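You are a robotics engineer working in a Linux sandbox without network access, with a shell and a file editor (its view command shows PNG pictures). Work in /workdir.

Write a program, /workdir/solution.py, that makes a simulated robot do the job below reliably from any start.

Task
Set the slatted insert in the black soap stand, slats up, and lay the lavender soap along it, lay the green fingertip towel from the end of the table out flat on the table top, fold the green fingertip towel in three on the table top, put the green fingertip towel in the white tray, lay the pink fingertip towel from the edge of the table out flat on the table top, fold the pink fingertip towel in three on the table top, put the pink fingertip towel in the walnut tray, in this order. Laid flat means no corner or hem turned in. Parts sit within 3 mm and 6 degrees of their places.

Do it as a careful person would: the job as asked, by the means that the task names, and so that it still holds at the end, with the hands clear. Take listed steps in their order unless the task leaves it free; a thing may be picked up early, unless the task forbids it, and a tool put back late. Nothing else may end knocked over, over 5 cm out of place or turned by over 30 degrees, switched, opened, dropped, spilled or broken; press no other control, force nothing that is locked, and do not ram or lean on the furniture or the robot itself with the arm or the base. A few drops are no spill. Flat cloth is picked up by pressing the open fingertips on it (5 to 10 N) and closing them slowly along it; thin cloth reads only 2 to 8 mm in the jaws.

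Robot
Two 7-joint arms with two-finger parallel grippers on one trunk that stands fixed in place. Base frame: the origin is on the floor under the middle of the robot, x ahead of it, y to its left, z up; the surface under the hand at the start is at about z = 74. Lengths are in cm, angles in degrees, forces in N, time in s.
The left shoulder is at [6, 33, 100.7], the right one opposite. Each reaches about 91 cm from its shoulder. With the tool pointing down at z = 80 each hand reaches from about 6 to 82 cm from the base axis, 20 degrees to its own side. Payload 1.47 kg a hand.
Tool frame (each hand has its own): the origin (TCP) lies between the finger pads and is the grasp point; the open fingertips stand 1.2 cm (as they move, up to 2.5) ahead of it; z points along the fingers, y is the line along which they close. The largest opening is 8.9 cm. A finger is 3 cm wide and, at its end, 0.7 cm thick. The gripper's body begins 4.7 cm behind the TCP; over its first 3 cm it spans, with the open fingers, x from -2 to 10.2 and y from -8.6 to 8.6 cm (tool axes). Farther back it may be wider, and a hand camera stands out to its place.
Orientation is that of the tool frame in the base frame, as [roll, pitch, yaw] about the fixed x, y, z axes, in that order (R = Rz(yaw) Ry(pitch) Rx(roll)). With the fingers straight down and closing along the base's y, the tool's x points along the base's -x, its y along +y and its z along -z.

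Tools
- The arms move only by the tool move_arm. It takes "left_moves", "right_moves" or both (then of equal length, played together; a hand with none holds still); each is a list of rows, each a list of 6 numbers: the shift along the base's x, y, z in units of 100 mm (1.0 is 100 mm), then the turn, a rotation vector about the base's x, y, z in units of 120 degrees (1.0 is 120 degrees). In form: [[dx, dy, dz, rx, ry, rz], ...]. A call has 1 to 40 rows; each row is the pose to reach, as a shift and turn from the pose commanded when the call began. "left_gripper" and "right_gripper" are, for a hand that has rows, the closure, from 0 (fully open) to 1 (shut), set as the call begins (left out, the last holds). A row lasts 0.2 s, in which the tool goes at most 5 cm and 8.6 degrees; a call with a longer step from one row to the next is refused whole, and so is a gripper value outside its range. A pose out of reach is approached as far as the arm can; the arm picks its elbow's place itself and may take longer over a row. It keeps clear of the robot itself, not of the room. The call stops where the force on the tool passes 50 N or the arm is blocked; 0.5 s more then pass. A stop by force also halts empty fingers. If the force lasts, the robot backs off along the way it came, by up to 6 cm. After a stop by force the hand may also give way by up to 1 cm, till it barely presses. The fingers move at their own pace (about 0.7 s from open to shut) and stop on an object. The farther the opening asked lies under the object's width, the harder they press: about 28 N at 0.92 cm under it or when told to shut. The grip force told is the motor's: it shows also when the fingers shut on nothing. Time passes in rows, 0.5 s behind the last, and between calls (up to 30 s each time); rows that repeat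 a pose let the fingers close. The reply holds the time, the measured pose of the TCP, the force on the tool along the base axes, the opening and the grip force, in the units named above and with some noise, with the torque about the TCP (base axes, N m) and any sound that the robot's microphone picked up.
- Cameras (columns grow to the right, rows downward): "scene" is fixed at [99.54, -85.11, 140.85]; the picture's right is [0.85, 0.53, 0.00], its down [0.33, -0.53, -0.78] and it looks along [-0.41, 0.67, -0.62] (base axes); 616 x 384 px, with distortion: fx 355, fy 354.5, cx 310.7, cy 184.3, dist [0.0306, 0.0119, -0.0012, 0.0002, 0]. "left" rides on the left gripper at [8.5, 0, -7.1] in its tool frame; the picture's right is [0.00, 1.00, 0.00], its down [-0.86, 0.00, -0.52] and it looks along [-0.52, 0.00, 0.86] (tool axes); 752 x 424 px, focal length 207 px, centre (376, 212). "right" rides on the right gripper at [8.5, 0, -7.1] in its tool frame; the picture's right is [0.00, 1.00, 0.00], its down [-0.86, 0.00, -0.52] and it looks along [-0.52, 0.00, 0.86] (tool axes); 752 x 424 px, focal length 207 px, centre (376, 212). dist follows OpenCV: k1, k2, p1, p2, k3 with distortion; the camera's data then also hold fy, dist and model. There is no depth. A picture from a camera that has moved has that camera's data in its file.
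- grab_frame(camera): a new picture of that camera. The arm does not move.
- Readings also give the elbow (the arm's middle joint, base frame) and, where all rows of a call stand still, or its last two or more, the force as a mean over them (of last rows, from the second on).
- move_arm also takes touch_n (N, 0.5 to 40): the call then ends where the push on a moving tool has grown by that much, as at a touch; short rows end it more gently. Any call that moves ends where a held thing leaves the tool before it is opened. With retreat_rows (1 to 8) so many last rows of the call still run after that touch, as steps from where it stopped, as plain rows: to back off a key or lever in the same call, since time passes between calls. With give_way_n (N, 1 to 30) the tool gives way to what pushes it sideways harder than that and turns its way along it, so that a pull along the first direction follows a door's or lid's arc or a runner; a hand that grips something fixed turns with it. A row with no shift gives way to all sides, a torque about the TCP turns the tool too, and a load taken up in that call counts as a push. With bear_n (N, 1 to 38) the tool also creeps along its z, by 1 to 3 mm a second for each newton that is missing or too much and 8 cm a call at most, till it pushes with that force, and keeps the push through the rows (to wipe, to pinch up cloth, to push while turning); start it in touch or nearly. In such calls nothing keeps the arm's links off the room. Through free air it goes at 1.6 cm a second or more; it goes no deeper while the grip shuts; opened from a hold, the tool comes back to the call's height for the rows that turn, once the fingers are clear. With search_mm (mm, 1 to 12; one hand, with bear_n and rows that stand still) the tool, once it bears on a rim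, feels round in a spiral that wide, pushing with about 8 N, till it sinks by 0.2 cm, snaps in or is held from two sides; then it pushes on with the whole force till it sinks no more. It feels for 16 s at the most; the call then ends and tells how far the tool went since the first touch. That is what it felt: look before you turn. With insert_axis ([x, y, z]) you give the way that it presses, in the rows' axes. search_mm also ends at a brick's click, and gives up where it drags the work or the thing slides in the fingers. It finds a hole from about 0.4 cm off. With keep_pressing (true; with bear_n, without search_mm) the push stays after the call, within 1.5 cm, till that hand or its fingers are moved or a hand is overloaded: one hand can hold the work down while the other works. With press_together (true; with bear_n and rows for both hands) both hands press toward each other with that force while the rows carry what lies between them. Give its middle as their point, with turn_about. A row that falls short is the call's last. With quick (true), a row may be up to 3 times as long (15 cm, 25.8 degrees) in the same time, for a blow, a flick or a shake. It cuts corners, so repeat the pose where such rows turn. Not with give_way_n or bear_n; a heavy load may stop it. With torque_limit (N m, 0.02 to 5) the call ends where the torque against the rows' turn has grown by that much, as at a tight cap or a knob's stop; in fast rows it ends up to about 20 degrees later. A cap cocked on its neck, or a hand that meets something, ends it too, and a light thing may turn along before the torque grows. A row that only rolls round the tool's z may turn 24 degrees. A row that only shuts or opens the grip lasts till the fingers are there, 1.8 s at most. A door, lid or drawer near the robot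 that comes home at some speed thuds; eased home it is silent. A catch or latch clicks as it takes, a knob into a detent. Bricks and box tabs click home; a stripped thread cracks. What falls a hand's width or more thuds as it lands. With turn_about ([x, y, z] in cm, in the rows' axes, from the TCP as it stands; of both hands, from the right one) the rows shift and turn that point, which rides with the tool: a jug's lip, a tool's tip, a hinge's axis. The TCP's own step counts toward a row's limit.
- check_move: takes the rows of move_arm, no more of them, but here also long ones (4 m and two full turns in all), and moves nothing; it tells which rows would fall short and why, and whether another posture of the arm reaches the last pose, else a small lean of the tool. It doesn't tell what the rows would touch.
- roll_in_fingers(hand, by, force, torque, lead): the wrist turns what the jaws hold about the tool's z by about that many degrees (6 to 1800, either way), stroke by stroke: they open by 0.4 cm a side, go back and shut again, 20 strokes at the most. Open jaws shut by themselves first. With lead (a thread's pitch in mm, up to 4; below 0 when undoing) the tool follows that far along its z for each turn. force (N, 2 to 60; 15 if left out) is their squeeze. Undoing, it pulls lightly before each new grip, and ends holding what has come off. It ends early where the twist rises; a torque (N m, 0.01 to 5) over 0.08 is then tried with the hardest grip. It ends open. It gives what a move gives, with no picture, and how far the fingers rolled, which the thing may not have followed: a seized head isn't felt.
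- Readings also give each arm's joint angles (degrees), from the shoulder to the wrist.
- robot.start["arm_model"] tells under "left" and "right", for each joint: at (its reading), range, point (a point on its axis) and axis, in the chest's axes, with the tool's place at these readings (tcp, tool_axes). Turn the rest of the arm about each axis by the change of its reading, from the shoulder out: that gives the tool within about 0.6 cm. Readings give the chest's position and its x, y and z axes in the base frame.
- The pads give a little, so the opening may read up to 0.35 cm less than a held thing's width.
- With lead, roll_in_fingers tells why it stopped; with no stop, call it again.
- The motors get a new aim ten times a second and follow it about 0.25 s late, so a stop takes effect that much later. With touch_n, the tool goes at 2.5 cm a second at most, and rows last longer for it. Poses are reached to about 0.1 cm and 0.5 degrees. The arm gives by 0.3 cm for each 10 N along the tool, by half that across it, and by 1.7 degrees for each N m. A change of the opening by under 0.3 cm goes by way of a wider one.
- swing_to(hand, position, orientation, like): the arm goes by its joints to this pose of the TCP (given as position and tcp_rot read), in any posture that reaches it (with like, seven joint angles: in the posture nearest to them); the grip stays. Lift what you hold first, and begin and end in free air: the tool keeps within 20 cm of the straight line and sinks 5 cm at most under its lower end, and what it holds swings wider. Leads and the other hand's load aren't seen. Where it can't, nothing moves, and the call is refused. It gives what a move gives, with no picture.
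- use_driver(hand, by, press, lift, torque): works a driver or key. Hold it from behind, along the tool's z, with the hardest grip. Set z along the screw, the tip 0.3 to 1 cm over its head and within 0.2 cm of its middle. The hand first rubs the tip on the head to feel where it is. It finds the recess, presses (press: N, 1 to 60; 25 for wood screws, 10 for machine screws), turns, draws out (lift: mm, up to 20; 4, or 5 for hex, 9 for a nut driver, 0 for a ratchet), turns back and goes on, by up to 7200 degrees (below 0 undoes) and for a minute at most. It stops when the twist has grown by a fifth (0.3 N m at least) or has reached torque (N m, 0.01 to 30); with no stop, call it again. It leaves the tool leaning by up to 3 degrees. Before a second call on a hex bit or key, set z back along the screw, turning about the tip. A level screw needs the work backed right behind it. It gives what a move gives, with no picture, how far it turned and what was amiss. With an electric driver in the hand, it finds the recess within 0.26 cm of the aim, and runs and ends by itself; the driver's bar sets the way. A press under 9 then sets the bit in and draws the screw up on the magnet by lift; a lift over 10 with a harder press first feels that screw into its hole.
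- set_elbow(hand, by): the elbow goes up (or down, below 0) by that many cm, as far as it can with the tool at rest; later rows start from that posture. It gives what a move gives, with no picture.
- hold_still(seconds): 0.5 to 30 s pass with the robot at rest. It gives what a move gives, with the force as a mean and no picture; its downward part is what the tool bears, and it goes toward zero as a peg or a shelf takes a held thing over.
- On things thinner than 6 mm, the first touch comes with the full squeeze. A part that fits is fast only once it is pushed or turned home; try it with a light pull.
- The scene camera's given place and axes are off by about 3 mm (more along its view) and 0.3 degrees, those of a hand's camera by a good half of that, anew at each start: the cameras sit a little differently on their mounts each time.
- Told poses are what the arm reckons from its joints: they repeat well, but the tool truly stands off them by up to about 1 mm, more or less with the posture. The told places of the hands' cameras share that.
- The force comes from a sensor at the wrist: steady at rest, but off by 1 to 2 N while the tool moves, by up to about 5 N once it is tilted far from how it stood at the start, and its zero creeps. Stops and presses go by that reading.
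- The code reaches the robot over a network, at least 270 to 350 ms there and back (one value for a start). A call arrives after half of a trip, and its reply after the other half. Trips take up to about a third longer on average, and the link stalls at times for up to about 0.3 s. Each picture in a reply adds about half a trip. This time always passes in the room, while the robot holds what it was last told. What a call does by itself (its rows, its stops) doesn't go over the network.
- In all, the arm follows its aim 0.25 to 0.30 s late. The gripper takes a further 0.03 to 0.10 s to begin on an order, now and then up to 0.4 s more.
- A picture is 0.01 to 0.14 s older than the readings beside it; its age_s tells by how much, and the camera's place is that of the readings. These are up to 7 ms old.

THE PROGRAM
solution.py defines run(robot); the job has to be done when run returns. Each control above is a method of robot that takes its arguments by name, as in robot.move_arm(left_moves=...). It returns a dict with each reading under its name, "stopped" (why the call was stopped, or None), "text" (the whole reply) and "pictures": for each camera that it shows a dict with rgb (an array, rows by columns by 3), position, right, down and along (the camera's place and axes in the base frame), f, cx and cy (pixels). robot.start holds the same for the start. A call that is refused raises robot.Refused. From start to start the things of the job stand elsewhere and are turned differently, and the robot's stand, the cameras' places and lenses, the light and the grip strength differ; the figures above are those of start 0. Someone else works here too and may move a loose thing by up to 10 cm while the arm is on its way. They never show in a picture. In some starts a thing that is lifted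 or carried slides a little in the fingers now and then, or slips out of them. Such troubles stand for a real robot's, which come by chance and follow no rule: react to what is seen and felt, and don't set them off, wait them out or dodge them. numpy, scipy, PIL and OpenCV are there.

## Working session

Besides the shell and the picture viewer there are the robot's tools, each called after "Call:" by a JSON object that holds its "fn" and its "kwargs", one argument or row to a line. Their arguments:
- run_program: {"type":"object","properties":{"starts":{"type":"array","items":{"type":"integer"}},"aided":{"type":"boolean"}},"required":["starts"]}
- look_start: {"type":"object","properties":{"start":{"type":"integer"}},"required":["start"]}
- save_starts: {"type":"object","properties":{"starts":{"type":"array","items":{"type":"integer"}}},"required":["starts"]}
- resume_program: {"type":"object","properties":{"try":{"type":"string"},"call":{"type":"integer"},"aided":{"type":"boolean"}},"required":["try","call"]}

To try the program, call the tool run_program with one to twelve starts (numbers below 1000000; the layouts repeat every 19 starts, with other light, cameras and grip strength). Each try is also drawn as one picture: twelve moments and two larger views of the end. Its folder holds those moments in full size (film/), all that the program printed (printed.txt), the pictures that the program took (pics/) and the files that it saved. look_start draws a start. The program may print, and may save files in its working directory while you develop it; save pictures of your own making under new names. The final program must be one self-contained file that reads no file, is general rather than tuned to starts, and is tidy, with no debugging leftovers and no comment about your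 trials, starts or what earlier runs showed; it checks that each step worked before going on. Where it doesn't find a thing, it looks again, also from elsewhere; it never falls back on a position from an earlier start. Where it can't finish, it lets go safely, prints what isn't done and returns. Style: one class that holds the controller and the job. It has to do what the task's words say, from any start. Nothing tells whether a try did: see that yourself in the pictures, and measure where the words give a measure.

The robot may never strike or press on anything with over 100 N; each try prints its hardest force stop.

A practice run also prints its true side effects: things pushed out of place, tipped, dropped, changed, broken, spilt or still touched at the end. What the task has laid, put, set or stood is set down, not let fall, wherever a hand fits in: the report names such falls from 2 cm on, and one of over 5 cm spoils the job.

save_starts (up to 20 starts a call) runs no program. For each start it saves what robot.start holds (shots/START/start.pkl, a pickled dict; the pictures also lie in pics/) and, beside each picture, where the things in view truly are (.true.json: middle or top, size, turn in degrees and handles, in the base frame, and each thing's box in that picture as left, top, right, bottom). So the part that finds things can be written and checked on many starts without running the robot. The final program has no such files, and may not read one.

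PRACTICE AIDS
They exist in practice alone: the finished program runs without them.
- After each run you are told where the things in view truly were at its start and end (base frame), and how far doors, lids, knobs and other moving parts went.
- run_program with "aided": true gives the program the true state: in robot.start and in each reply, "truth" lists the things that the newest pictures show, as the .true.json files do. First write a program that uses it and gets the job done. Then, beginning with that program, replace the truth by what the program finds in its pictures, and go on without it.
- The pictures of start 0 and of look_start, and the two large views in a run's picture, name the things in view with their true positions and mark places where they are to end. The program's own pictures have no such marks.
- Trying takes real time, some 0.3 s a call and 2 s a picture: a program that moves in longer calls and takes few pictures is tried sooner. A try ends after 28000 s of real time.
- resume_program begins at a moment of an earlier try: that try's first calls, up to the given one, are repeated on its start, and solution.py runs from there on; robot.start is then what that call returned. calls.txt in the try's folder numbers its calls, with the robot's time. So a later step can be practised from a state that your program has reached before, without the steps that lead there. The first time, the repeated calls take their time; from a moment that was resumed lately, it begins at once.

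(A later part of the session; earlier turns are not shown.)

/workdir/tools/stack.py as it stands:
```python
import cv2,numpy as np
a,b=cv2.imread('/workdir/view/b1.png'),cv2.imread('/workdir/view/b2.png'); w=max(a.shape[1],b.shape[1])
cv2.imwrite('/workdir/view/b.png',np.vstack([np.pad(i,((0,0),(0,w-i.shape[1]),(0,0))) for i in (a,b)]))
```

```bash
cd /workdir && sed -n 720,990p solution.py
```

```text
        return any(self.pinch({hand: grasp}, above=above) for grasp in grasps if not self.on_rim(grasp, 4.5))

    def has_cloth(self):
        return all(self.gap(h) > 0.1 for h in self.holding)

    def carry(self, routes, speed=16):
        return self.has_cloth() and self.move(routes, speed) and self.has_cloth()

    def let_go(self):
        """Lays what the hands hold on the free area, opens them, lifts them gently and undoes the drift of the elbows."""
        routes = {}
        for h in self.holding:
            x, y, height = self.pose(h)[:3]
            if height > 9:
                y = np.clip(y, self.middle[1] - 14 + 6 * SIDE[h], self.middle[1] + 14 + 6 * SIDE[h])
                routes[h] = [[self.middle[0] - 6, y, height], [self.middle[0] + 8, y, 3.5]]
            else:
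                routes[h] = [[x, y, min(height, 3.5)]] * 2
        if routes:
            self.move(routes, speed=14)
            self.release(list(routes), 5)
        low = {h: [[*self.pose(h)[:2], 5]] for h in HANDS if self.pose(h)[2] < 4}
        if low:
            self.move(low, speed=6)
        self.take_posture()

    # ------------------------------------------------------------------ laying a towel flat

    def pick_up(self, hand, colour):
        """Lifts a towel by a spot well within it and clear of other things."""
        ring = self.places[colour]
        spots = [ring.mean(0) + share * (point - ring.mean(0)) for point in ring[::8] for share in (0, 0.35, 0.7)]
        spot = max(spots, key=lambda xy: min(self.room(colour, xy), distance(ring, xy).min() + 1))
        return (self.pinch_either_way(hand, spot, 0, above=7)
                and self.carry({hand: [[*spot, 9], [max(spot[0], self.least_x(hand)), spot[1], 30]]}))

    def clear_free_area(self):
        """Moves the pink towel, which lies in the green one's way, to the far left corner."""
        goal = np.array([self.middle[0] + 21, self.bounds[2] - 13])
        if self.pick_up("left", "pink") and self.carry({"left": [[*goal, 28], [*goal, 4]]}):
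            self.release(["left"], 5)
        self.let_go()
        self.survey("pink", goal)
        self.find_free_area("pink")

    def trail(self, spot, closing):
        """Lifts the towel with the left hand and draws it out over the free area, so that a corner trails last."""
        x, y = self.middle
        course = [[x - 9 + 23 * share, y - 19 + 37 * share, z] for share, z in ((0, 38), (0.75, 20), (1, 8))]
        return (self.pinch_either_way("left", spot, closing, above=5)
                and self.carry({"left": [[max(spot[0], self.least_x("left")), spot[1], 36], [*course[0], 145]]}, 24)
                and self.carry({"left": course[1:]}, 18))

    def draw_taut(self, x, y, height, yaw, widest):
        """Lifts the towel between both hands and pulls it just taut. Gives half the distance between the hands."""
        half = min(distance(self.pose("left"), self.pose("right")) - 0.6, widest - 4) / 2
        if self.carry({h: [[*self.pose(h)[:2], 9], [x, y + SIDE[h] * half, height, SIDE[h] * yaw]] for h in HANDS}, 18):
            self.move({h: [[x, y + SIDE[h] * widest / 2, height]] for h in HANDS}, speed=2.5, touch_n=2)
        return distance(self.pose("left"), self.pose("right")) / 2 - 0.15

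    def lay_doubled(self, colour, ring, tip):
        """Takes one hem beside the trailing corner as well and lays the towel doubled, with the other hem in the open."""
        held, choices = self.pose("left")[:2], []
        for way in (1, -1):
            arc = ring[(tip + way * np.arange(40)) % len(ring)]
            spot = arc[-1] + 1.6 * direction(heading(arc[-1] - arc[-16]) + way * 90)
            aside = abs((spot - held) @ direction(heading(ring[tip] - held) + 90))
            choices.append((aside - self.bulge(arc[4:]) - 5 * max(3 - self.room(colour, spot), 0), spot))
        spot = max(choices, key=lambda choice: choice[0])[1]
        if distance(spot, held) > 18 and self.pinch_either_way("right", spot, heading(held - spot)):
            x, y = self.middle + [0, 3]
            half = self.draw_taut(x - 11, y, 27, 180, 38)
            self.carry({h: [[x + 11.5, y + SIDE[h] * half, 2.5]] for h in HANDS})

    def open_out(self, colour, ring):
        """One try at opening a crumpled towel out so far that a whole hem shows."""
        choices = []
        for k, fault in self.corners(ring).items():
            inward = self.inward(ring, ring[k])
            spot = ring[k] + 3 * inward
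            awkward = max(3.5 - self.room(colour, spot), 0) + max(self.middle[1] - 20 - spot[1], 0) + max(spot[0] - 72, 0)
            if not self.on_rim((*spot, heading(inward) + 90), 4.5):
                choices.append((fault + 3 * awkward, spot, heading(inward)))
        fault, spot, closing = min(choices, key=lambda choice: choice[0], default=(np.inf, None, None))
        if fault > 15:
            if self.pick_up("right", colour):
                self.carry({"right": [[*(self.middle - [6, 4]), 30]]})
        elif self.trail(spot, closing):
            ring = self.survey(colour)
            if self.holding:
                tip = int(np.argmax(distance(ring, self.pose("left"))))
                length, angle = distance(ring[tip], self.pose("left")), self.angles(ring, 2, 16)[tip]
                if length > 24 and angle < 115:
                    self.lay_doubled(colour, ring, tip)

    @staticmethod
    def hem_grasps(start, end):
        """The way a hem faces (1 away from the robot, -1 toward it) and the grasps at its corners."""
        along = unit(end - start)
        outward = np.array([along[1], -along[0]])
        way = 1 if outward[0] > 0 else -1
        spots = [end - 2 * along - 1.2 * outward, start + 2 * along - 1.2 * outward][::way]
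        return way, {h: (*spot, SIDE[h] * 270 + heading(way * outward)) for h, spot in zip(HANDS, spots)}

    def lay_by_hem(self, start, end):
        """Takes a hem by its corners, lets the towel hang and lays it on the free area with that hem leading."""
        way, grasps = self.hem_grasps(start, end)
        depth = LONG if distance(start, end) < 27.6 else SHORT
        (x, y), hang = self.middle - [way * depth / 2, 0], depth - 3.75
        if self.pinch(grasps, 3.5):
            half = self.draw_taut(x - way * 1.6, y, hang + 5, 270, LONG - 3)
            course = [(-1.6, hang + 2.75), (-0.6, hang - 0.75), (6.4, hang - 2.75),
                      (hang - 3.85, 6), (hang + 1.7, 3.5), (hang + 0.3, 1.2)]
            if self.carry({h: [[x + way * u, y + SIDE[h] * half, z] for u, z in course] for h in HANDS}):
                self.release(HANDS, 4.5)
        return way

    def lay_flat(self, colour):
        """Lays a towel out flat on the free area. Gives its rim, or None."""
        ring, way, lays = self.survey(colour, self.places[colour].mean(0)), 0, 0
        for _ in range(45):
            if (colour == "green" and distance(ring.mean(0), self.middle) < 20
                    and outside(self.places["pink"], np.r_[self.middle, 0], 32, 35.6).min() < 0):
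                self.clear_free_area()
                ring = self.survey(colour)
            if self.is_flat(ring) and distance(ring.mean(0), self.middle) < 5:
                return ring
            hems = [(fault + way * unit(b - a)[1], a, b) for fault, a, b in self.whole_hems(ring)
                    if fault < 3.2 and abs(unit(b - a)[1]) > 0.64
                    and all(self.room(colour, np.array(g[:2])) > 1.4 and not self.on_rim(g, 3.5)
                            and SIDE[h] * (g[1] - self.middle[1]) > -8 for h, g in self.hem_grasps(a, b)[1].items())]
            if hems and self.area(ring) > 0.42 and lays < (6 if self.area(ring) > 0.75 else 2):
                way, lays = self.lay_by_hem(*min(hems, key=lambda hem: hem[0])[1:]), lays + 1
            else:
                self.open_out(colour, ring)
                way = lays = 0
            self.let_go()
            ring = self.survey(colour)
        return None

    # ------------------------------------------------------------------ folding and putting away

    def is_strip(self, ring, length, slack=0.0):
        """True if a rim is that of a towel folded in three; its layers may stand out by the slack as well."""
        _, *sides = self.box(ring)
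        third = LONG * SHORT / length / 3
        return (abs(max(sides) - length) < 2.2 + slack and min(sides) < third + 2.4 + slack and 0.29 < self.area(ring) < 0.385
                and self.area(ring) * LONG * SHORT > 0.83 * (sides[0] - slack) * (sides[1] - slack))

    def fold_in_three(self, ring):
        """Takes up the far fold line at both ends and lays it on the near hem. Gives the length of the strip."""
        place, depth, width = self.box(ring)
        third, length = (LONG / 3, SHORT) if depth > width else (SHORT / 3, LONG)
        ahead, aside, radius = direction(place[2]), direction(place[2] + 90), third - 1.75
        spots = {h: place[:2] + (third / 2 + 0.8) * ahead + SIDE[h] * (width / 2 - 2) * aside for h in HANDS}
        course = [(radius * (np.cos(t) - 1), 0.6 + (radius - 0.6) * np.sin(t)) for t in np.radians(range(30, 180, 30))]
        course.append((-0.9 - 2 * radius, 1.6))
        if (self.pinch({h: (*spots[h], SIDE[h] * 270 + place[2]) for h in HANDS}, 3.5)
                and self.carry({h: [[*(spots[h] + u * ahead), z] for u, z in course] for h in HANDS}, 10)):
            self.release(HANDS, 4.5)
        self.let_go()
        return length

    def look_at_tray(self, tray):
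        x, y = self.places[tray][:2]
        self.travel({"right": [x - 1.5, y, 28, -180, 13]}, JAWS)
        return self.picture("right")

    def locate_tray(self, tray):
        """Measures where an empty tray stands now."""
        for _ in range(3):
            picture, expected = self.look_at_tray(tray), self.places[tray]
            clear, rough = self.find(picture, tray, expected, 34)
            if clear < 0.5:
                self.look_around(tray)
                continue
            self.places[tray] = self.fit(picture, tray, rough, span=(0.6, 0.4, 4))[1]
            if distance(rough, expected) < 4:
                return
        raise LookupError("cannot find: " + tray)

    def scoop_up(self, colour, ring):
        """Slips a finger under one end of the strip to take all three layers. Gives the way that end points, or None."""
        place, _, width = self.box(ring)
        ends = []
        for side in (-1, 1):
            outward = side * direction(place[2] + 90)
            spot = ring[(ring - place[:2]) @ outward > width / 2 - 3].mean(0)
            spot += (width / 2 - (spot - place[:2]) @ outward) * outward
            heap = distance(self.places["pink"], spot).min() - 2 if colour == "green" else 20
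            ends.append((min(self.off(spot, "walnut tray"), heap), side, spot - 3.15 * outward, outward))
        _, side, spot, outward = max(ends, key=lambda end: end[0])
        if self.pinch({"right": (*spot, place[2] - 180, 0, 13.5 * side)}, 8.0, 3.2, 9):
            if self.gap("right") > 0.7 and self.carry({"right": [[*(spot - 6 * outward), 10]]}) and self.gap("right") > 0.62:
                return outward
            self.move({"right": [[*(spot - 1.5 * outward), 2.2]]}, speed=10)
        return None

    def lay_in_tray(self, outward, length, tray):
        """Lets the strip hang before the table and draws it over the tray's near rim, which smooths its layers."""
        goal, (x, y, _, yaw, *_) = self.places[tray], self.pose("right")
        along = direction(goal[2])
        first, last = (self.bounds[0] - 3.5 - goal[0]) / along[0], length / 2 - 4.6
        course = (first, length + 2), (first, 10), (-10, 7), (4, 5), (last, 4.5), (last - 1, 2.2)
        route = [[*(goal[:2] + u * along), z] for u, z in course]
        route[0].append(yaw + wrap(goal[2] - heading(outward)))
        route[3] += [route[0][3], 0, 0]
        if self.carry({"right": [[x + 3, y, length + 2], route[0]]}) and self.carry({"right": route[1:]}, 11):
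            self.release(["right"], 4.5)
        self.let_go()

    def lies_in_tray(self, colour, length, slack):
        """True if the towel lies folded within the rim of its tray."""
        tray = TRAY[colour]
        picture = self.look_at_tray(tray)
        place = self.fit(picture, tray, self.places[tray])[1]
        ring = self.outline(picture, colour, place, height=2.0)
        if ring is None:
            return False
        self.places[colour], beyond = ring, outside(ring, place, *SHAPE[tray][:2]).max()
        return self.is_strip(ring, length, slack) and distance(place, self.places[tray]) < 1.2 and beyond < 0.3

    def put_in_tray(self, colour, length, slack):
        """Puts the folded towel in its tray. True if it lies there neatly."""
        self.locate_tray(TRAY[colour])
        for _ in range(4):
            ring = self.survey(colour, height=1.6)
            if not self.is_strip(ring, length):
                break
            outward = self.scoop_up(colour, ring)
            if outward is not None:
                self.lay_in_tray(outward, length, TRAY[colour])
                return self.lies_in_tray(colour, length, slack)
            self.let_go()
        return False

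    def put_away(self, colour):
        """Lays a towel flat, folds it and puts it in its tray; begins again where a step went wrong."""
        self.find_free_area("pink" if colour == "green" else None)
        for slack in (0, 0.2, 0.4, 0.6, 0.6, 0.6, 0.6, 0.6):
            ring = self.lay_flat(colour)
            if ring is None:
                break
            if self.put_in_tray(colour, self.fold_in_three(ring), slack):
                return True
        return False

    def do_job(self):
        steps = [("set the insert in the stand and lay the soap on it", self.set_up_stand),
                 ("lay out, fold and put away the green towel", lambda: self.put_away("green")),
                 ("lay out, fold and put away the pink towel", lambda: self.put_away("pink")),
                 ("leave the soap in its place", lambda: self.set_in_stand("soap", slack=0.24))]
        try:
            self.take_posture()
            self.look_around(*SHAPE, *CLOTH)
            self.find_free_area("pink")
            while steps and steps[0][1]():
                steps.pop(0)
        except (LookupError, ValueError, self.robot.Refused) as error:
            print("Stopped:", error)
        self.let_go()
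        for name, _ in steps:
            print("Not done:", name)


def run(robot):
    Job(robot).do_job()
```

Call:
{"fn": "run_program", "kwargs": {
  "starts": [338,339,340,341,342,343,344,345,346,347,348,349]
}}

```text
start 338: the program ran to its end; ended at 740 s after 317 calls; force stops 0; side effects: none; picture: runs/058_start338/film.png
truly, at the start (base frame, cm): slatted insert middle [63.4, 13.4, 74.8], turned -68.0 degrees; lavender soap middle [68.7, -17.7, 75.1], turned 124.0 degrees; fingertip towel middle [58.7, 30.3, 76.5], its own corners [[63.6, 29.5, 74.3], [58.5, 21.4, 74.3], [52.2, 22.2, 74.3], [66.7, 34.7, 74.3]], 23% lying open; table top top [65.0, -25.5, 74.0], turned -90.0 degrees; tray white top [47.0, -48.5, 74.6], turned -7.0 degrees; fingertip towel middle [39.6, 26.8, 75.9], its own corners [[41.7, 34.3, 74.3], [49.5, 26.9, 74.3], [27.8, 21.7, 74.3], [39.1, 32.7, 77.1]], 39% lying open; tray walnut top [42.8, -26.1, 74.6], turned 10.0 degrees; walnut tray middle [42.8, -26.1, 75.3], turned 10.0 degrees; soap stand middle [62.0, -3.5, 74.9], turned -90.0 degrees
truly, at the end (base frame, cm): slatted insert middle [62.1, -3.5, 75.8], turned -90.0 degrees; lavender soap middle [62.0, -3.4, 77.8], turned 91.0 degrees; fingertip towel middle [46.1, -48.6, 75.5], its own corners [[60.8, -44.9, 74.9], [32.0, -42.6, 74.9], [31.7, -52.5, 76.0], [60.2, -53.4, 76.8]], 36% lying open; table top top [65.0, -25.5, 74.0], turned -90.0 degrees; tray white top [47.0, -48.5, 74.6], turned -7.0 degrees; fingertip towel middle [42.8, -25.7, 75.6], its own corners [[56.0, -18.7, 74.9], [27.4, -24.3, 75.0], [29.7, -32.3, 77.0], [57.3, -27.5, 76.2]], 35% lying open; tray walnut top [42.8, -26.1, 74.6], turned 10.0 degrees; walnut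 tray middle [42.8, -26.1, 75.3], turned 10.0 degrees; soap stand middle [62.0, -3.5, 74.9], turned -90.0 degrees; white tray middle [47.0, -48.5, 75.3], turned -7.0 degrees

start 339: the program ran to its end; ended at 564 s after 231 calls; force stops 0; side effects: none; picture: runs/058_start339/film.png
truly, at the start (base frame, cm): slatted insert middle [57.8, 4.4, 74.8], turned -104.0 degrees; lavender soap middle [71.4, -23.4, 75.1], turned -45.0 degrees; fingertip towel middle [63.7, 25.4, 76.5], its own corners [[68.5, 24.6, 74.3], [63.5, 16.5, 74.3], [56.8, 17.4, 74.3], [71.7, 29.7, 74.3]], 23% lying open; table top top [70.0, -30.5, 74.0], turned -90.0 degrees; tray white top [49.0, -53.4, 74.6], turned -8.0 degrees; fingertip towel middle [44.2, 26.4, 76.0], its own corners [[47.2, 34.3, 74.3], [53.9, 25.6, 74.3], [31.8, 23.1, 74.3], [45.5, 31.4, 75.5]], 35% lying open; tray walnut top [47.3, -31.2, 74.6], turned -5.0 degrees; white tray middle [49.0, -53.4, 75.3], turned -8.0 degrees; blue pyjama top middle [67.4, -84.9, 76.9], its own corners (two of the hem, then the upper outer ends) [[72.2, -86.9, 74.2], [65.7, -86.4, 74.1], [58.9, -87.0, 74.1], [73.9, -81.2, 74.1]], the middle of its top edge [61.9, -83.5, 76.2], 20% lying open; walnut tray middle [47.3, -31.2, 75.3], turned -5.0 degrees
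truly, at the end (base frame, cm): slatted insert middle [67.1, -8.6, 75.8], turned -90.0 degrees; lavender soap middle [67.1, -8.5, 77.8], turned 90.0 degrees; fingertip towel middle [48.2, -53.8, 75.5], its own corners [[32.7, -54.6, 75.1], [61.5, -60.3, 75.1], [62.9, -51.1, 76.6], [33.9, -50.0, 76.9]], 37% lying open; table top top [70.0, -30.5, 74.0], turned -90.0 degrees; tray white top [49.0, -53.4, 74.6], turned -8.0 degrees; fingertip towel middle [46.8, -31.4, 75.5], its own corners [[33.6, -27.4, 74.9], [33.8, -35.0, 76.9], [59.8, -36.5, 76.3], [59.7, -28.3, 74.9]], 37% lying open; tray walnut top [47.3, -31.2, 74.6], turned -5.0 degrees; walnut tray middle [47.3, -31.2, 75.3], turned -5.0 degrees; soap stand middle [67.0, -8.5, 74.9], turned -90.0 degrees; white tray middle [49.0, -53.4, 75.3], turned -8.0 degrees

start 340: the program ran to its end; ended at 1304 s after 521 calls; force stops 0; side effects: none; picture: runs/058_start340/film.png
truly, at the start (base frame, cm): slatted insert middle [65.1, -9.0, 74.8], turned -173.0 degrees; lavender soap middle [77.4, -13.0, 75.1], turned -122.0 degrees; fingertip towel middle [63.7, 35.4, 76.5], its own corners [[68.5, 34.6, 74.3], [63.5, 26.5, 74.3], [56.8, 27.4, 74.3], [71.7, 39.7, 74.3]], 23% lying open; table top top [70.0, -20.5, 74.0], turned -90.0 degrees; tray white top [48.8, -41.3, 74.6], turned -2.0 degrees; fingertip towel middle [44.9, 37.8, 75.8], its own corners [[48.0, 45.1, 74.3], [54.6, 35.6, 74.3], [32.8, 35.0, 74.3], [46.4, 42.2, 75.8]], 36% lying open; tray walnut top [50.9, -23.0, 74.6], turned 3.0 degrees; white tray middle [48.8, -41.3, 75.3], turned -2.0 degrees; blue pyjama top middle [67.4, -74.9, 76.9], its own corners (two of the hem, then the upper outer ends) [[72.2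, -76.9, 74.2], [65.7, -76.4, 74.1], [58.9, -77.0, 74.1], [73.9, -71.2, 74.1]], the middle of its top edge [61.9, -73.5, 76.2], 20% lying open
truly, at the end (base frame, cm): slatted insert middle [67.1, 1.6, 75.8], turned -90.0 degrees; lavender soap middle [67.1, 1.5, 77.8], turned -90.0 degrees; fingertip towel middle [50.6, -41.8, 75.6], its own corners [[64.5, -37.1, 74.9], [34.9, -39.3, 75.4], [36.4, -45.9, 76.5], [65.6, -45.6, 76.9]], 36% lying open; table top top [70.0, -20.5, 74.0], turned -90.0 degrees; tray white top [48.8, -41.3, 74.6], turned -2.0 degrees; fingertip towel middle [51.4, -23.2, 75.6], its own corners [[64.7, -26.1, 77.0], [63.1, -16.2, 75.5], [37.1, -20.2, 75.0], [39.5, -28.8, 77.1]], 35% lying open; tray walnut top [50.8, -23.0, 74.6], turned 3.0 degrees; walnut tray middle [50.8, -23.0, 75.3], turned 3.0 degrees; white tray middle [48.8, -41.3, 75.3], turned -2.0 degrees; soap stand middle [67.0, 1.5, 74.9], turned -90.0 degrees

start 341: the program ran to its end; ended at 625 s after 267 calls; force stops 0; side effects: none; picture: runs/058_start341/film.png
truly, at the start (base frame, cm): slatted insert middle [57.6, -6.4, 74.8], turned 76.0 degrees; lavender soap middle [71.3, -34.7, 75.1], turned -65.0 degrees; fingertip towel middle [58.7, 10.4, 76.5], its own corners [[63.6, 9.6, 74.3], [58.5, 1.5, 74.3], [51.8, 2.4, 74.3], [66.7, 14.7, 74.3]], 23% lying open; table top top [65.0, -45.5, 74.0], turned -90.0 degrees; tray white top [48.5, -67.9, 74.6], turned 4.0 degrees; fingertip towel middle [35.0, 8.2, 76.0], its own corners [[38.3, 15.8, 74.3], [44.0, 7.9, 74.3], [23.0, 3.2, 74.3], [36.1, 13.5, 76.7]], 34% lying open; tray walnut top [43.1, -49.1, 74.6], turned -4.0 degrees; walnut tray middle [43.1, -49.1, 75.3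], turned -4.0 degrees; soap stand middle [62.0, -23.5, 74.9], turned -90.0 degrees; white tray middle [48.5, -67.9, 75.3], turned 4.0 degrees
truly, at the end (base frame, cm): slatted insert middle [62.0, -23.5, 75.8], turned 90.0 degrees; lavender soap middle [61.9, -23.5, 77.8], turned 90.0 degrees; fingertip towel middle [47.2, -68.5, 75.6], its own corners [[32.2, -71.8, 75.1], [61.7, -72.1, 74.9], [60.5, -63.0, 76.6], [33.0, -67.5, 77.8]], 37% lying open; table top top [65.0, -45.5, 74.0], turned -90.0 degrees; tray white top [48.5, -67.9, 74.6], turned 4.0 degrees; fingertip towel middle [44.3, -49.1, 75.5], its own corners [[30.3, -44.1, 75.1], [31.7, -52.8, 77.6], [57.7, -54.0, 76.4], [57.0, -44.4, 74.9]], 35% lying open; tray walnut top [43.1, -49.1, 74.6], turned -4.0 degrees; soap stand middle [62.0, -23.5, 74.9], turned -90.0 degrees; walnut tray middle [43.1, -49.1, 75.3], turned -4.0 degrees

start 342: the program ran to its end; ended at 709 s after 290 calls; force stops 0; side effects: none; picture: runs/058_start342/film.png
truly, at the start (base frame, cm): slatted insert middle [81.0, 1.1, 74.8], turned 19.0 degrees; lavender soap middle [64.5, -19.9, 75.1], turned -33.0 degrees; fingertip towel middle [63.7, 25.4, 76.5], its own corners [[68.5, 24.6, 74.3], [63.5, 16.5, 74.3], [56.8, 17.4, 74.3], [71.7, 29.7, 74.3]], 23% lying open; table top top [70.0, -30.5, 74.0], turned -90.0 degrees; tray white top [54.7, -52.9, 74.6], turned -2.0 degrees; fingertip towel middle [40.0, 23.2, 76.0], its own corners [[43.3, 30.8, 74.3], [49.0, 22.9, 74.3], [28.0, 18.2, 74.3], [41.1, 28.5, 76.7]], 34% lying open; tray walnut top [48.0, -33.2, 74.6], turned 2.0 degrees; walnut tray middle [48.0, -33.2, 75.3], turned 2.0 degrees; soap stand middle [67.0, -8.5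, 74.9], turned -90.0 degrees
truly, at the end (base frame, cm): slatted insert middle [67.1, -8.5, 75.8], turned 90.0 degrees; lavender soap middle [67.1, -8.5, 77.8], turned 90.0 degrees; fingertip towel middle [55.1, -53.0, 75.6], its own corners [[68.9, -48.6, 76.3], [40.8, -48.9, 76.7], [39.6, -55.9, 74.9], [68.8, -58.1, 75.0]], 34% lying open; table top top [70.0, -30.5, 74.0], turned -90.0 degrees; tray white top [54.7, -52.9, 74.6], turned -2.0 degrees; fingertip towel middle [48.1, -33.0, 75.5], its own corners [[32.8, -30.9, 75.0], [61.9, -27.9, 74.9], [62.6, -36.8, 76.6], [33.5, -35.4, 76.5]], 36% lying open; tray walnut top [48.0, -33.2, 74.6], turned 2.0 degrees; walnut tray middle [48.0, -33.2, 75.3], turned 2.0 degrees; soap stand middle [67.0, -8.5, 74.9], turned -90.0 degrees; white tray middle [54.7, -52.9, 75.3], turned -2.0 degrees

start 343: the program ran to its end; ended at 636 s after 255 calls; force stops 0; side effects: none; picture: runs/058_start343/film.png
truly, at the start (base frame, cm): slatted insert middle [58.0, -18.4, 74.8], turned 95.0 degrees; lavender soap middle [72.3, 10.1, 75.1], turned 106.0 degrees; fingertip towel middle [63.7, 25.3, 76.5], its own corners [[68.6, 24.5, 74.3], [63.5, 16.4, 74.3], [56.8, 17.4, 74.3], [71.7, 29.6, 74.3]], 23% lying open; table top top [70.0, -30.5, 74.0], turned -90.0 degrees; tray white top [51.9, -54.0, 74.6], turned 0.0 degrees; fingertip towel middle [40.0, 23.2, 76.0], its own corners [[43.3, 30.8, 74.3], [49.0, 22.9, 74.3], [28.0, 18.2, 74.3], [41.1, 28.4, 76.7]], 34% lying open; tray walnut top [49.9, -34.3, 74.6], turned -5.0 degrees; white tray middle [51.9, -54.0, 75.3], turned 0.0 degrees; blue pyjama top middle [67.4, -85.0, 76.9], its own corners (two of the hem, then the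 upper outer ends) [[72.2, -87.0, 74.2], [65.6, -86.4, 74.1], [58.8, -87.0, 74.1], [73.9, -81.2, 74.1]], the middle of its top edge [61.9, -83.5, 76.2], 20% lying open; walnut tray middle [49.9, -34.3, 75.3], turned -5.0 degrees
truly, at the end (base frame, cm): slatted insert middle [66.9, -8.5, 75.8], turned 90.0 degrees; lavender soap middle [66.9, -8.6, 77.8], turned -90.0 degrees; fingertip towel middle [51.3, -53.5, 75.6], its own corners [[37.3, -49.6, 76.3], [65.8, -49.6, 76.4], [64.4, -58.8, 74.9], [35.4, -54.0, 75.1]], 37% lying open; table top top [70.0, -30.5, 74.0], turned -90.0 degrees; tray white top [51.9, -54.0, 74.6], turned 0.0 degrees; fingertip towel middle [50.3, -33.9, 75.5], its own corners [[36.8, -28.5, 74.9], [37.3, -37.0, 77.4], [63.0, -39.2, 76.4], [63.5, -29.3, 74.9]], 36% lying open; tray walnut top [49.9, -34.3, 74.6], turned -5.0 degrees; walnut tray middle [49.9, -34.3, 75.3], turned -5.0 degrees; soap stand middle [67.0, -8.5, 74.9], turned -90.0 degrees; white tray middle [51.9, -54.0, 75.3], turned 0.0 degrees

start 344: the program ran to its end; ended at 443 s after 178 calls; force stops 0; side effects: none; picture: runs/058_start344/film.png
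truly, at the start (base frame, cm): slatted insert middle [55.8, 15.3, 74.8], turned 2.0 degrees; lavender soap middle [61.6, -9.9, 75.1], turned 27.0 degrees; fingertip towel middle [63.7, 35.3, 76.6], its own corners [[68.6, 34.5, 74.3], [63.5, 26.4, 74.3], [57.0, 27.3, 74.3], [71.7, 39.7, 74.3]], 23% lying open; table top top [70.0, -20.5, 74.0], turned -90.0 degrees; tray white top [51.9, -42.3, 74.6], turned -2.0 degrees; fingertip towel middle [45.8, 35.6, 75.8], its own corners [[48.7, 43.1, 74.3], [54.6, 33.4, 74.2], [33.9, 33.1, 74.3], [46.9, 40.4, 77.2]], 37% lying open; tray walnut top [50.4, -24.0, 74.6], turned -5.0 degrees; walnut tray middle [50.4, -24.0, 75.3], turned -5.0 degrees; soap stand middle [67.0, 1.5, 74.9], turned -90.0 degrees
truly, at the end (base frame, cm): slatted insert middle [67.0, 1.5, 75.8], turned -90.0 degrees; lavender soap middle [66.9, 1.5, 77.8], turned 90.0 degrees; fingertip towel middle [52.2, -42.5, 75.5], its own corners [[65.5, -38.1, 76.6], [64.3, -48.0, 74.9], [37.9, -46.2, 74.9], [39.4, -38.9, 76.5]], 36% lying open; table top top [70.0, -20.5, 74.0], turned -90.0 degrees; tray white top [51.9, -42.3, 74.6], turned -2.0 degrees; fingertip towel middle [51.3, -23.8, 75.6], its own corners [[36.1, -19.3, 74.9], [65.8, -20.5, 74.9], [64.7, -30.0, 76.5], [36.7, -25.6, 76.7]], 35% lying open; tray walnut top [50.4, -24.0, 74.6], turned -5.0 degrees; walnut tray middle [50.4, -24.0, 75.3], turned -5.0 degrees; white tray middle [51.9, -42.3, 75.3], turned -2.0 degrees; soap stand middle [67.0, 1.5, 74.9], turned -90.0 degrees

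start 345: the program ran to its end; ended at 711 s after 285 calls; force stops 0; side effects: none; picture: runs/058_start345/film.png
truly, at the start (base frame, cm): slatted insert middle [79.4, 11.5, 74.8], turned 10.0 degrees; lavender soap middle [70.8, -9.5, 75.1], turned 151.0 degrees; fingertip towel middle [58.7, 30.4, 76.5], its own corners [[63.5, 29.6, 74.3], [58.5, 21.5, 74.3], [51.8, 22.4, 74.3], [66.7, 34.7, 74.3]], 23% lying open; table top top [65.0, -25.5, 74.0], turned -90.0 degrees; tray white top [49.1, -48.5, 74.6], turned -5.0 degrees; fingertip towel middle [35.0, 28.2, 76.0], its own corners [[38.3, 35.8, 74.3], [44.0, 27.9, 74.3], [23.0, 23.2, 74.3], [36.1, 33.5, 76.7]], 34% lying open; tray walnut top [44.9, -28.6, 74.6], turned 1.0 degrees; walnut tray middle [44.9, -28.6, 75.3], turned 1.0 degrees; soap stand middle [62.0, -3.5, 74.9], turned -90.0 degrees; white tray middle [49.1, -48.5, 75.3], turned -5.0 degrees
truly, at the end (base frame, cm): slatted insert middle [62.0, -3.4, 75.8], turned 90.0 degrees; lavender soap middle [62.0, -3.5, 77.8], turned -90.0 degrees; fingertip towel middle [47.7, -48.3, 75.6], its own corners [[34.4, -41.6, 76.6], [62.6, -46.6, 76.6], [60.9, -55.1, 74.9], [32.3, -50.4, 74.9]], 36% lying open; table top top [65.0, -25.5, 74.0], turned -90.0 degrees; tray white top [49.1, -48.5, 74.6], turned -5.0 degrees; fingertip towel middle [45.3, -28.3, 75.5], its own corners [[29.5, -26.9, 74.9], [58.6, -23.3, 74.9], [60.0, -32.3, 76.4], [31.2, -31.0, 76.9]], 36% lying open; tray walnut top [44.9, -28.6, 74.6], turned 1.0 degrees; walnut tray middle [44.9, -28.6, 75.3], turned 1.0 degrees; soap stand middle [62.0, -3.5, 74.9], turned -90.0 degrees; white tray middle [49.1, -48.5, 75.3], turned -5.0 degrees

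start 346: the program ran to its end; ended at 585 s after 235 calls; force stops 0; side effects: none; picture: runs/058_start346/film.png
truly, at the start (base frame, cm): slatted insert middle [50.8, 7.8, 74.8], turned 95.0 degrees; lavender soap middle [73.0, -6.9, 75.1], turned 41.0 degrees; fingertip towel middle [58.7, 30.4, 76.5], its own corners [[63.5, 29.6, 74.3], [58.5, 21.5, 74.3], [51.8, 22.4, 74.3], [66.7, 34.7, 74.3]], 23% lying open; table top top [65.0, -25.5, 74.0], turned -90.0 degrees; tray white top [44.0, -47.4, 74.6], turned 5.0 degrees; fingertip towel middle [35.0, 28.2, 76.0], its own corners [[38.3, 35.8, 74.3], [44.0, 27.9, 74.3], [23.0, 23.2, 74.3], [36.1, 33.5, 76.7]], 34% lying open; tray walnut top [42.4, -28.3, 74.6], turned 3.0 degrees; walnut tray middle [42.4, -28.3, 75.3], turned 3.0 degrees; soap stand middle [62.0, -3.5, 74.9], turned -90.0 degrees
truly, at the end (base frame, cm): slatted insert middle [62.1, -3.4, 75.8], turned 90.0 degrees; lavender soap middle [61.9, -3.5, 77.8], turned 90.0 degrees; fingertip towel middle [43.1, -47.2, 75.6], its own corners [[57.0, -51.5, 74.9], [27.6, -49.9, 74.9], [28.8, -44.1, 76.7], [57.1, -42.6, 77.0]], 35% lying open; table top top [65.0, -25.5, 74.0], turned -90.0 degrees; tray white top [44.0, -47.4, 74.6], turned 5.0 degrees; fingertip towel middle [43.7, -28.2, 75.6], its own corners [[29.1, -24.9, 74.9], [31.9, -33.0, 78.0], [57.4, -31.7, 76.7], [55.7, -22.1, 74.9]], 36% lying open; tray walnut top [42.4, -28.3, 74.6], turned 3.0 degrees; walnut tray middle [42.4, -28.3, 75.3], turned 3.0 degrees; white tray middle [44.0, -47.4, 75.3], turned 5.0 degrees; soap stand middle [62.0, -3.5, 74.9], turned -90.0 degrees

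start 347: the program ran to its end; ended at 1172 s after 471 calls; force stops 0; side effects: none; picture: runs/058_start347/film.png
truly, at the start (base frame, cm): slatted insert middle [61.6, 18.2, 74.8], turned -45.0 degrees; lavender soap middle [76.0, 10.2, 75.1], turned 77.0 degrees; fingertip towel middle [63.7, 35.3, 76.5], its own corners [[68.6, 34.5, 74.3], [63.5, 26.4, 74.3], [56.8, 27.4, 74.3], [71.7, 39.6, 74.3]], 23% lying open; table top top [70.0, -20.5, 74.0], turned -90.0 degrees; tray white top [52.7, -42.6, 74.6], turned 3.0 degrees; fingertip towel middle [40.0, 33.2, 76.0], its own corners [[43.3, 40.8, 74.3], [49.0, 32.9, 74.3], [28.0, 28.2, 74.3], [41.1, 38.4, 76.7]], 34% lying open; tray walnut top [50.4, -22.9, 74.6], turned 7.0 degrees; walnut tray middle [50.4, -22.9, 75.3], turned 7.0 degrees; soap stand middle [67.0, 1.5, 74.9], turned -90.0 degrees; white tray middle [52.7, -42.6, 75.3], turned 3.0 degrees
truly, at the end (base frame, cm): slatted insert middle [67.1, 1.5, 75.8], turned -90.0 degrees; lavender soap middle [67.1, 1.6, 77.8], turned 90.0 degrees; fingertip towel middle [52.3, -42.4, 75.6], its own corners [[37.8, -39.0, 76.4], [66.4, -37.3, 75.9], [66.4, -46.4, 74.9], [37.1, -46.4, 74.9]], 35% lying open; table top top [70.0, -20.5, 74.0], turned -90.0 degrees; tray white top [52.7, -42.6, 74.6], turned 3.0 degrees; fingertip towel middle [51.2, -23.0, 75.6], its own corners [[38.1, -29.5, 76.1], [66.2, -24.7, 76.6], [64.2, -16.3, 75.0], [35.2, -21.6, 75.2]], 36% lying open; tray walnut top [50.4, -22.9, 74.6], turned 7.0 degrees; walnut tray middle [50.4, -22.9, 75.3], turned 7.0 degrees; white tray middle [52.7, -42.6, 75.3], turned 3.0 degrees; soap stand middle [67.0, 1.5, 74.9], turned -90.0 degrees

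start 348: the program ran to its end; ended at 657 s after 261 calls; force stops 0; side effects: none; picture: runs/058_start348/film.png
truly, at the start (base frame, cm): slatted insert middle [58.6, 11.9, 74.8], turned -173.0 degrees; lavender soap middle [60.3, -15.9, 75.1], turned 179.0 degrees; fingertip towel middle [58.7, 30.4, 76.5], its own corners [[63.5, 29.6, 74.3], [58.5, 21.5, 74.3], [51.8, 22.4, 74.3], [66.7, 34.7, 74.3]], 23% lying open; table top top [65.0, -25.5, 74.0], turned -90.0 degrees; tray white top [47.8, -47.3, 74.6], turned 1.0 degrees; fingertip towel middle [40.1, 32.0, 75.9], its own corners [[41.8, 39.4, 74.3], [49.5, 31.0, 74.3], [27.6, 28.3, 74.3], [40.6, 37.1, 77.5]], 35% lying open; tray walnut top [44.8, -29.6, 74.6], turned -2.0 degrees; walnut tray middle [44.8, -29.6, 75.3], turned -2.0 degrees; soap stand middle [62.0, -3.5, 74.9], turned -90.0 degrees
truly, at the end (base frame, cm): slatted insert middle [62.1, -3.5, 75.8], turned -90.0 degrees; lavender soap middle [62.0, -3.6, 77.8], turned -90.0 degrees; fingertip towel middle [48.4, -47.5, 75.6], its own corners [[61.2, -51.8, 77.1], [61.5, -43.1, 74.9], [35.2, -42.8, 74.9], [35.4, -51.7, 76.9]], 34% lying open; table top top [65.0, -25.5, 74.0], turned -90.0 degrees; tray white top [47.8, -47.3, 74.6], turned 1.0 degrees; fingertip towel middle [45.3, -29.5, 75.6], its own corners [[58.7, -34.8, 76.5], [30.9, -31.5, 77.2], [30.1, -26.2, 74.9], [59.5, -25.4, 74.9]], 35% lying open; tray walnut top [44.8, -29.6, 74.6], turned -2.0 degrees; walnut tray middle [44.8, -29.6, 75.3], turned -2.0 degrees; white tray middle [47.8, -47.3, 75.3], turned 1.0 degrees; soap stand middle [62.0, -3.5, 74.9], turned -90.0 degrees

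start 349: the program ran to its end; ended at 569 s after 233 calls; force stops 0; side effects: none; picture: runs/058_start349/film.png
truly, at the start (base frame, cm): slatted insert middle [79.6, 5.3, 74.8], turned 53.0 degrees; lavender soap middle [57.4, 2.7, 75.1], turned -6.0 degrees; fingertip towel middle [63.7, 35.4, 76.5], its own corners [[68.5, 34.6, 74.3], [63.5, 26.5, 74.3], [56.8, 27.4, 74.3], [71.7, 39.7, 74.3]], 23% lying open; table top top [70.0, -20.5, 74.0], turned -90.0 degrees; tray white top [47.1, -42.2, 74.6], turned 4.0 degrees; fingertip towel middle [40.0, 33.2, 76.0], its own corners [[43.3, 40.8, 74.3], [49.0, 32.9, 74.3], [28.0, 28.2, 74.3], [41.1, 38.5, 76.7]], 34% lying open; tray walnut top [49.6, -22.2, 74.6], turned -2.0 degrees; walnut tray middle [49.6, -22.2, 75.3], turned -2.0 degrees; soap stand middle [67.0, 1.5, 74.9], turned -90.0 degrees; white tray middle [47.1, -42.2, 75.3], turned 4.0 degrees
truly, at the end (base frame, cm): slatted insert middle [67.1, 1.6, 75.8], turned -90.0 degrees; lavender soap middle [67.0, 1.6, 77.8], turned -90.0 degrees; fingertip towel middle [46.7, -42.6, 75.5], its own corners [[31.4, -45.5, 74.9], [61.0, -46.3, 75.0], [60.0, -36.8, 76.3], [32.0, -41.9, 76.8]], 37% lying open; table top top [70.0, -20.5, 74.0], turned -90.0 degrees; tray white top [47.1, -42.2, 74.6], turned 4.0 degrees; fingertip towel middle [50.3, -21.9, 75.6], its own corners [[36.4, -17.2, 75.1], [37.9, -26.3, 77.0], [63.2, -27.1, 76.6], [62.6, -17.0, 74.9]], 35% lying open; tray walnut top [49.6, -22.2, 74.6], turned -2.0 degrees; walnut tray middle [49.6, -22.2, 75.3], turned -2.0 degrees; white tray middle [47.1, -42.2, 75.3], turned 4.0 degrees; soap stand middle [67.0, 1.5, 74.9], turned -90.0 degrees
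```

```bash
cd /workdir; for d in runs/058_*; do echo "== $d: $(cat $d/printed.txt | head -5)"; done; python3 tools/v9.py 'runs/058_*' flat 110 13 && cp view/a.png view/b1.png && python3 tools/v9.py 'runs/058_*' tray 185 14 && cp view/a.png view/b2.png && python3 tools/stack.py; cat tools/v10.py
```

```text
== runs/058_start338: 
== runs/058_start339: 
== runs/058_start340: 
== runs/058_start341: 
== runs/058_start342: 
== runs/058_start343: 
== runs/058_start344: 
== runs/058_start345: 
== runs/058_start346: 
== runs/058_start347: 
== runs/058_start348: 
== runs/058_start349: 
26
28
# all survey pictures of an unaided run between two picture numbers
import sys,glob,json,cv2,numpy as np
def top(f,c,half,h,n):
    j=json.load(open(f)); im=cv2.imread(f[:-4]+'png')
    X,Y=np.meshgrid(c[0]+np.linspace(half,-half,n),c[1]+np.linspace(half,-half,n),indexing='ij')
    r=np.dstack([X,Y,0*X+74+h])-j['position']; d=r@j['along']
    return cv2.remap(im,np.float32(j['cx']-.5+j['f']*(r@j['right'])/d),np.float32(j['cy']-.5+j['f']*(r@j['down'])/d),cv2.INTER_CUBIC)
T=[]; size,cols=int(sys.argv[4]),int(sys.argv[5])
for f in sorted(glob.glob(sys.argv[1]+'/pics/*_[lr]*.json')):
    k=int(f.split('/')[-1].split('_')[0]); p=np.array(json.load(open(f))['position'])
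    if int(sys.argv[2])<=k<=int(sys.argv[3]) and 110<p[2]<116:
        t=top(f,p[:2]-[4.6,0],24,0.4,size); cv2.putText(t,str(k),(2,11),0,0.42,(0,255,255),1); T.append(t)
T+=[0*T[0]]*(-len(T)%cols)
cv2.imwrite('/workdir/view/a.png',np.vstack([np.hstack(T[i:i+cols]) for i in range(0,len(T),cols)]))
```

View /workdir/view/b.png

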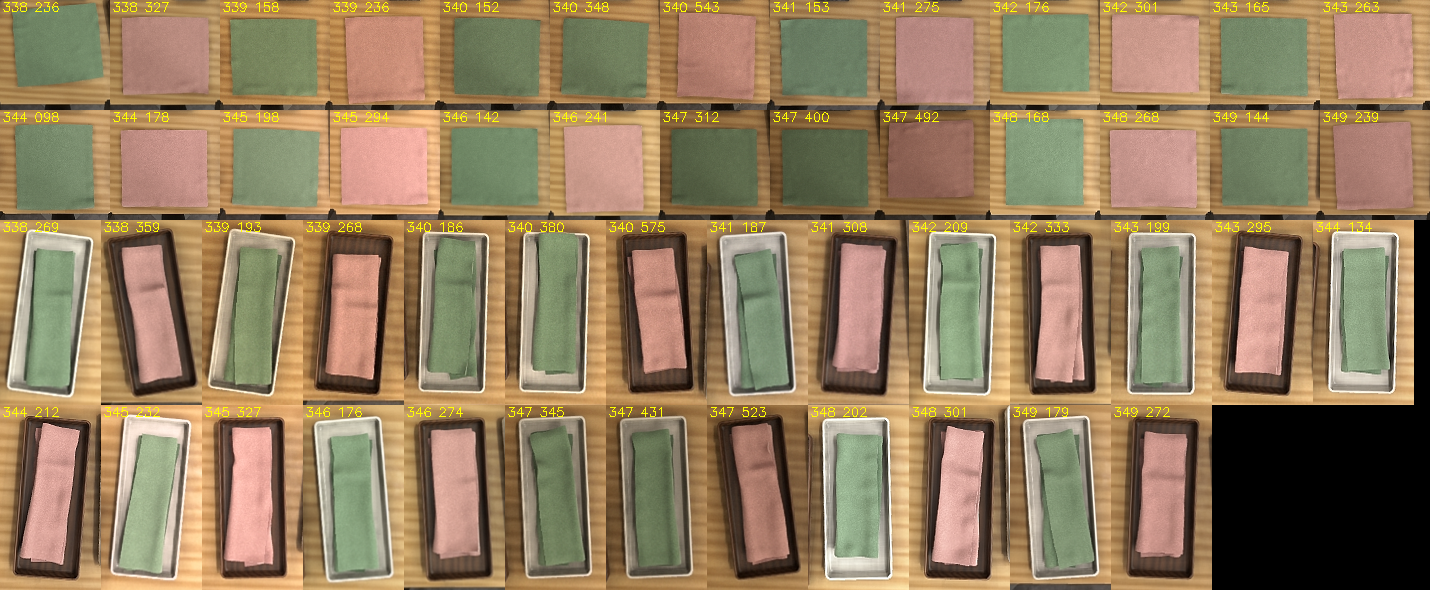

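```bash
cd /workdir && ls runs/058_start340 && head -c 1500 runs/058_start340/calls.txt; echo; for d in runs/058_*; do echo "$d $(grep -ci 'slip\|left the\|leaves\|lost\|thud' $d/calls.txt)"; done; ls tools
```

```text
calls.txt
film
film.png
pics
printed.txt
solution.py
1 4.0 s swing_to
2 7.5 s swing_to
3 9.6 s move_arm
4 9.9 s grab_frame
5 10.4 s grab_frame
6 22.1 s move_arm
7 22.4 s grab_frame
8 26.6 s move_arm
9 26.9 s grab_frame
10 30.1 s move_arm
11 33.0 s move_arm
12 34.5 s move_arm
13 37.2 s move_arm
14 38.4 s move_arm
15 40.1 s move_arm
16 40.4 s grab_frame
17 44.6 s move_arm
18 44.9 s grab_frame
19 49.1 s move_arm
20 49.4 s grab_frame
21 51.4 s move_arm
22 53.2 s move_arm
23 55.1 s move_arm
24 58.5 s move_arm
25 58.8 s grab_frame
26 62.1 s move_arm
27 64.3 s move_arm
28 65.9 s move_arm
29 67.2 s move_arm
30 69.0 s move_arm
31 69.3 s grab_frame
32 73.2 s move_arm
33 73.5 s grab_frame
34 78.3 s move_arm
35 78.7 s grab_frame
36 80.2 s move_arm
37 82.2 s move_arm
38 84.1 s move_arm
39 86.7 s move_arm
40 87.0 s grab_frame
41 88.8 s move_arm
42 91.0 s move_arm
43 92.6 s move_arm
44 93.8 s move_arm
45 95.6 s move_arm
46 95.9 s grab_frame
47 98.3 s move_arm
48 100.3 s move_arm
49 102.2 s move_arm
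50 103.5 s move_arm
51 103.9 s grab_frame
52 105.7 s move_arm
53 108.0 s move_arm
54 109.6 s move_arm
55 110.8 s move_arm
56 112.6 s move_arm
57 113.0 s grab_frame
58 117.8 s move_arm
59 118.0 s grab_frame
60 121.7 s move_arm
61 124.4 s move_arm
62 127.6 s move_arm
63 129.4 s move_arm
64 132.8 s move_arm
65 136.2 s move_arm
66 142.4 s move_arm
67 147.6 s move_arm
68 151.7 s move_arm
69 154.7 s move_arm
70 155.0 s grab_frame
71 158.5 s move_arm
72 160.4 s move_arm
73 162.8 s move_arm
74 166.1 s move_arm
75 167.8 s move_arm
76 170.8 s move_arm
77 172
runs/058_start338 0
runs/058_start339 0
runs/058_start340 0
runs/058_start341 0
runs/058_start342 0
runs/058_start343 0
runs/058_start344 0
runs/058_start345 0
runs/058_start346 0
runs/058_start347 0
runs/058_start348 0
runs/058_start349 0
build.py
colors.py
kin.py
last.sh
mk.sh
montage.py
ortho.py
rings.py
stack.py
state.py
t_askew.py
t_askew2.py
t_bias.py
t_bias2.py
t_bias3.py
t_final.py
t_find.py
t_fit.py
t_held.py
t_held2.py
t_hem.py
t_hem2.py
t_over.py
t_pinch.py
t_pink.py
t_pinkmove.py
t_plan.py
t_ring.py
t_seq.py
t_shade.py
t_soap.py
t_stand.py
t_stand2.py
t_stand3.py
t_stand4.py
t_stand_un.py
t_swivel.py
t_tray.py
t_tray2.py
t_wal.py
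t_wall.py
tab.py
v1.py
v10.py
v2.py
v3.py
v4.py
v5.py
v6.py
v7.py
v8.py
v9.py
```

```bash
cd /workdir && python3 tools/v10.py runs/058_start340 0 600 110 13 && cp view/a.png view/b1.png && python3 tools/v10.py runs/058_start347 0 600 110 13 && cp view/a.png view/b2.png && python3 tools/stack.py
```

```text
(no output)
```

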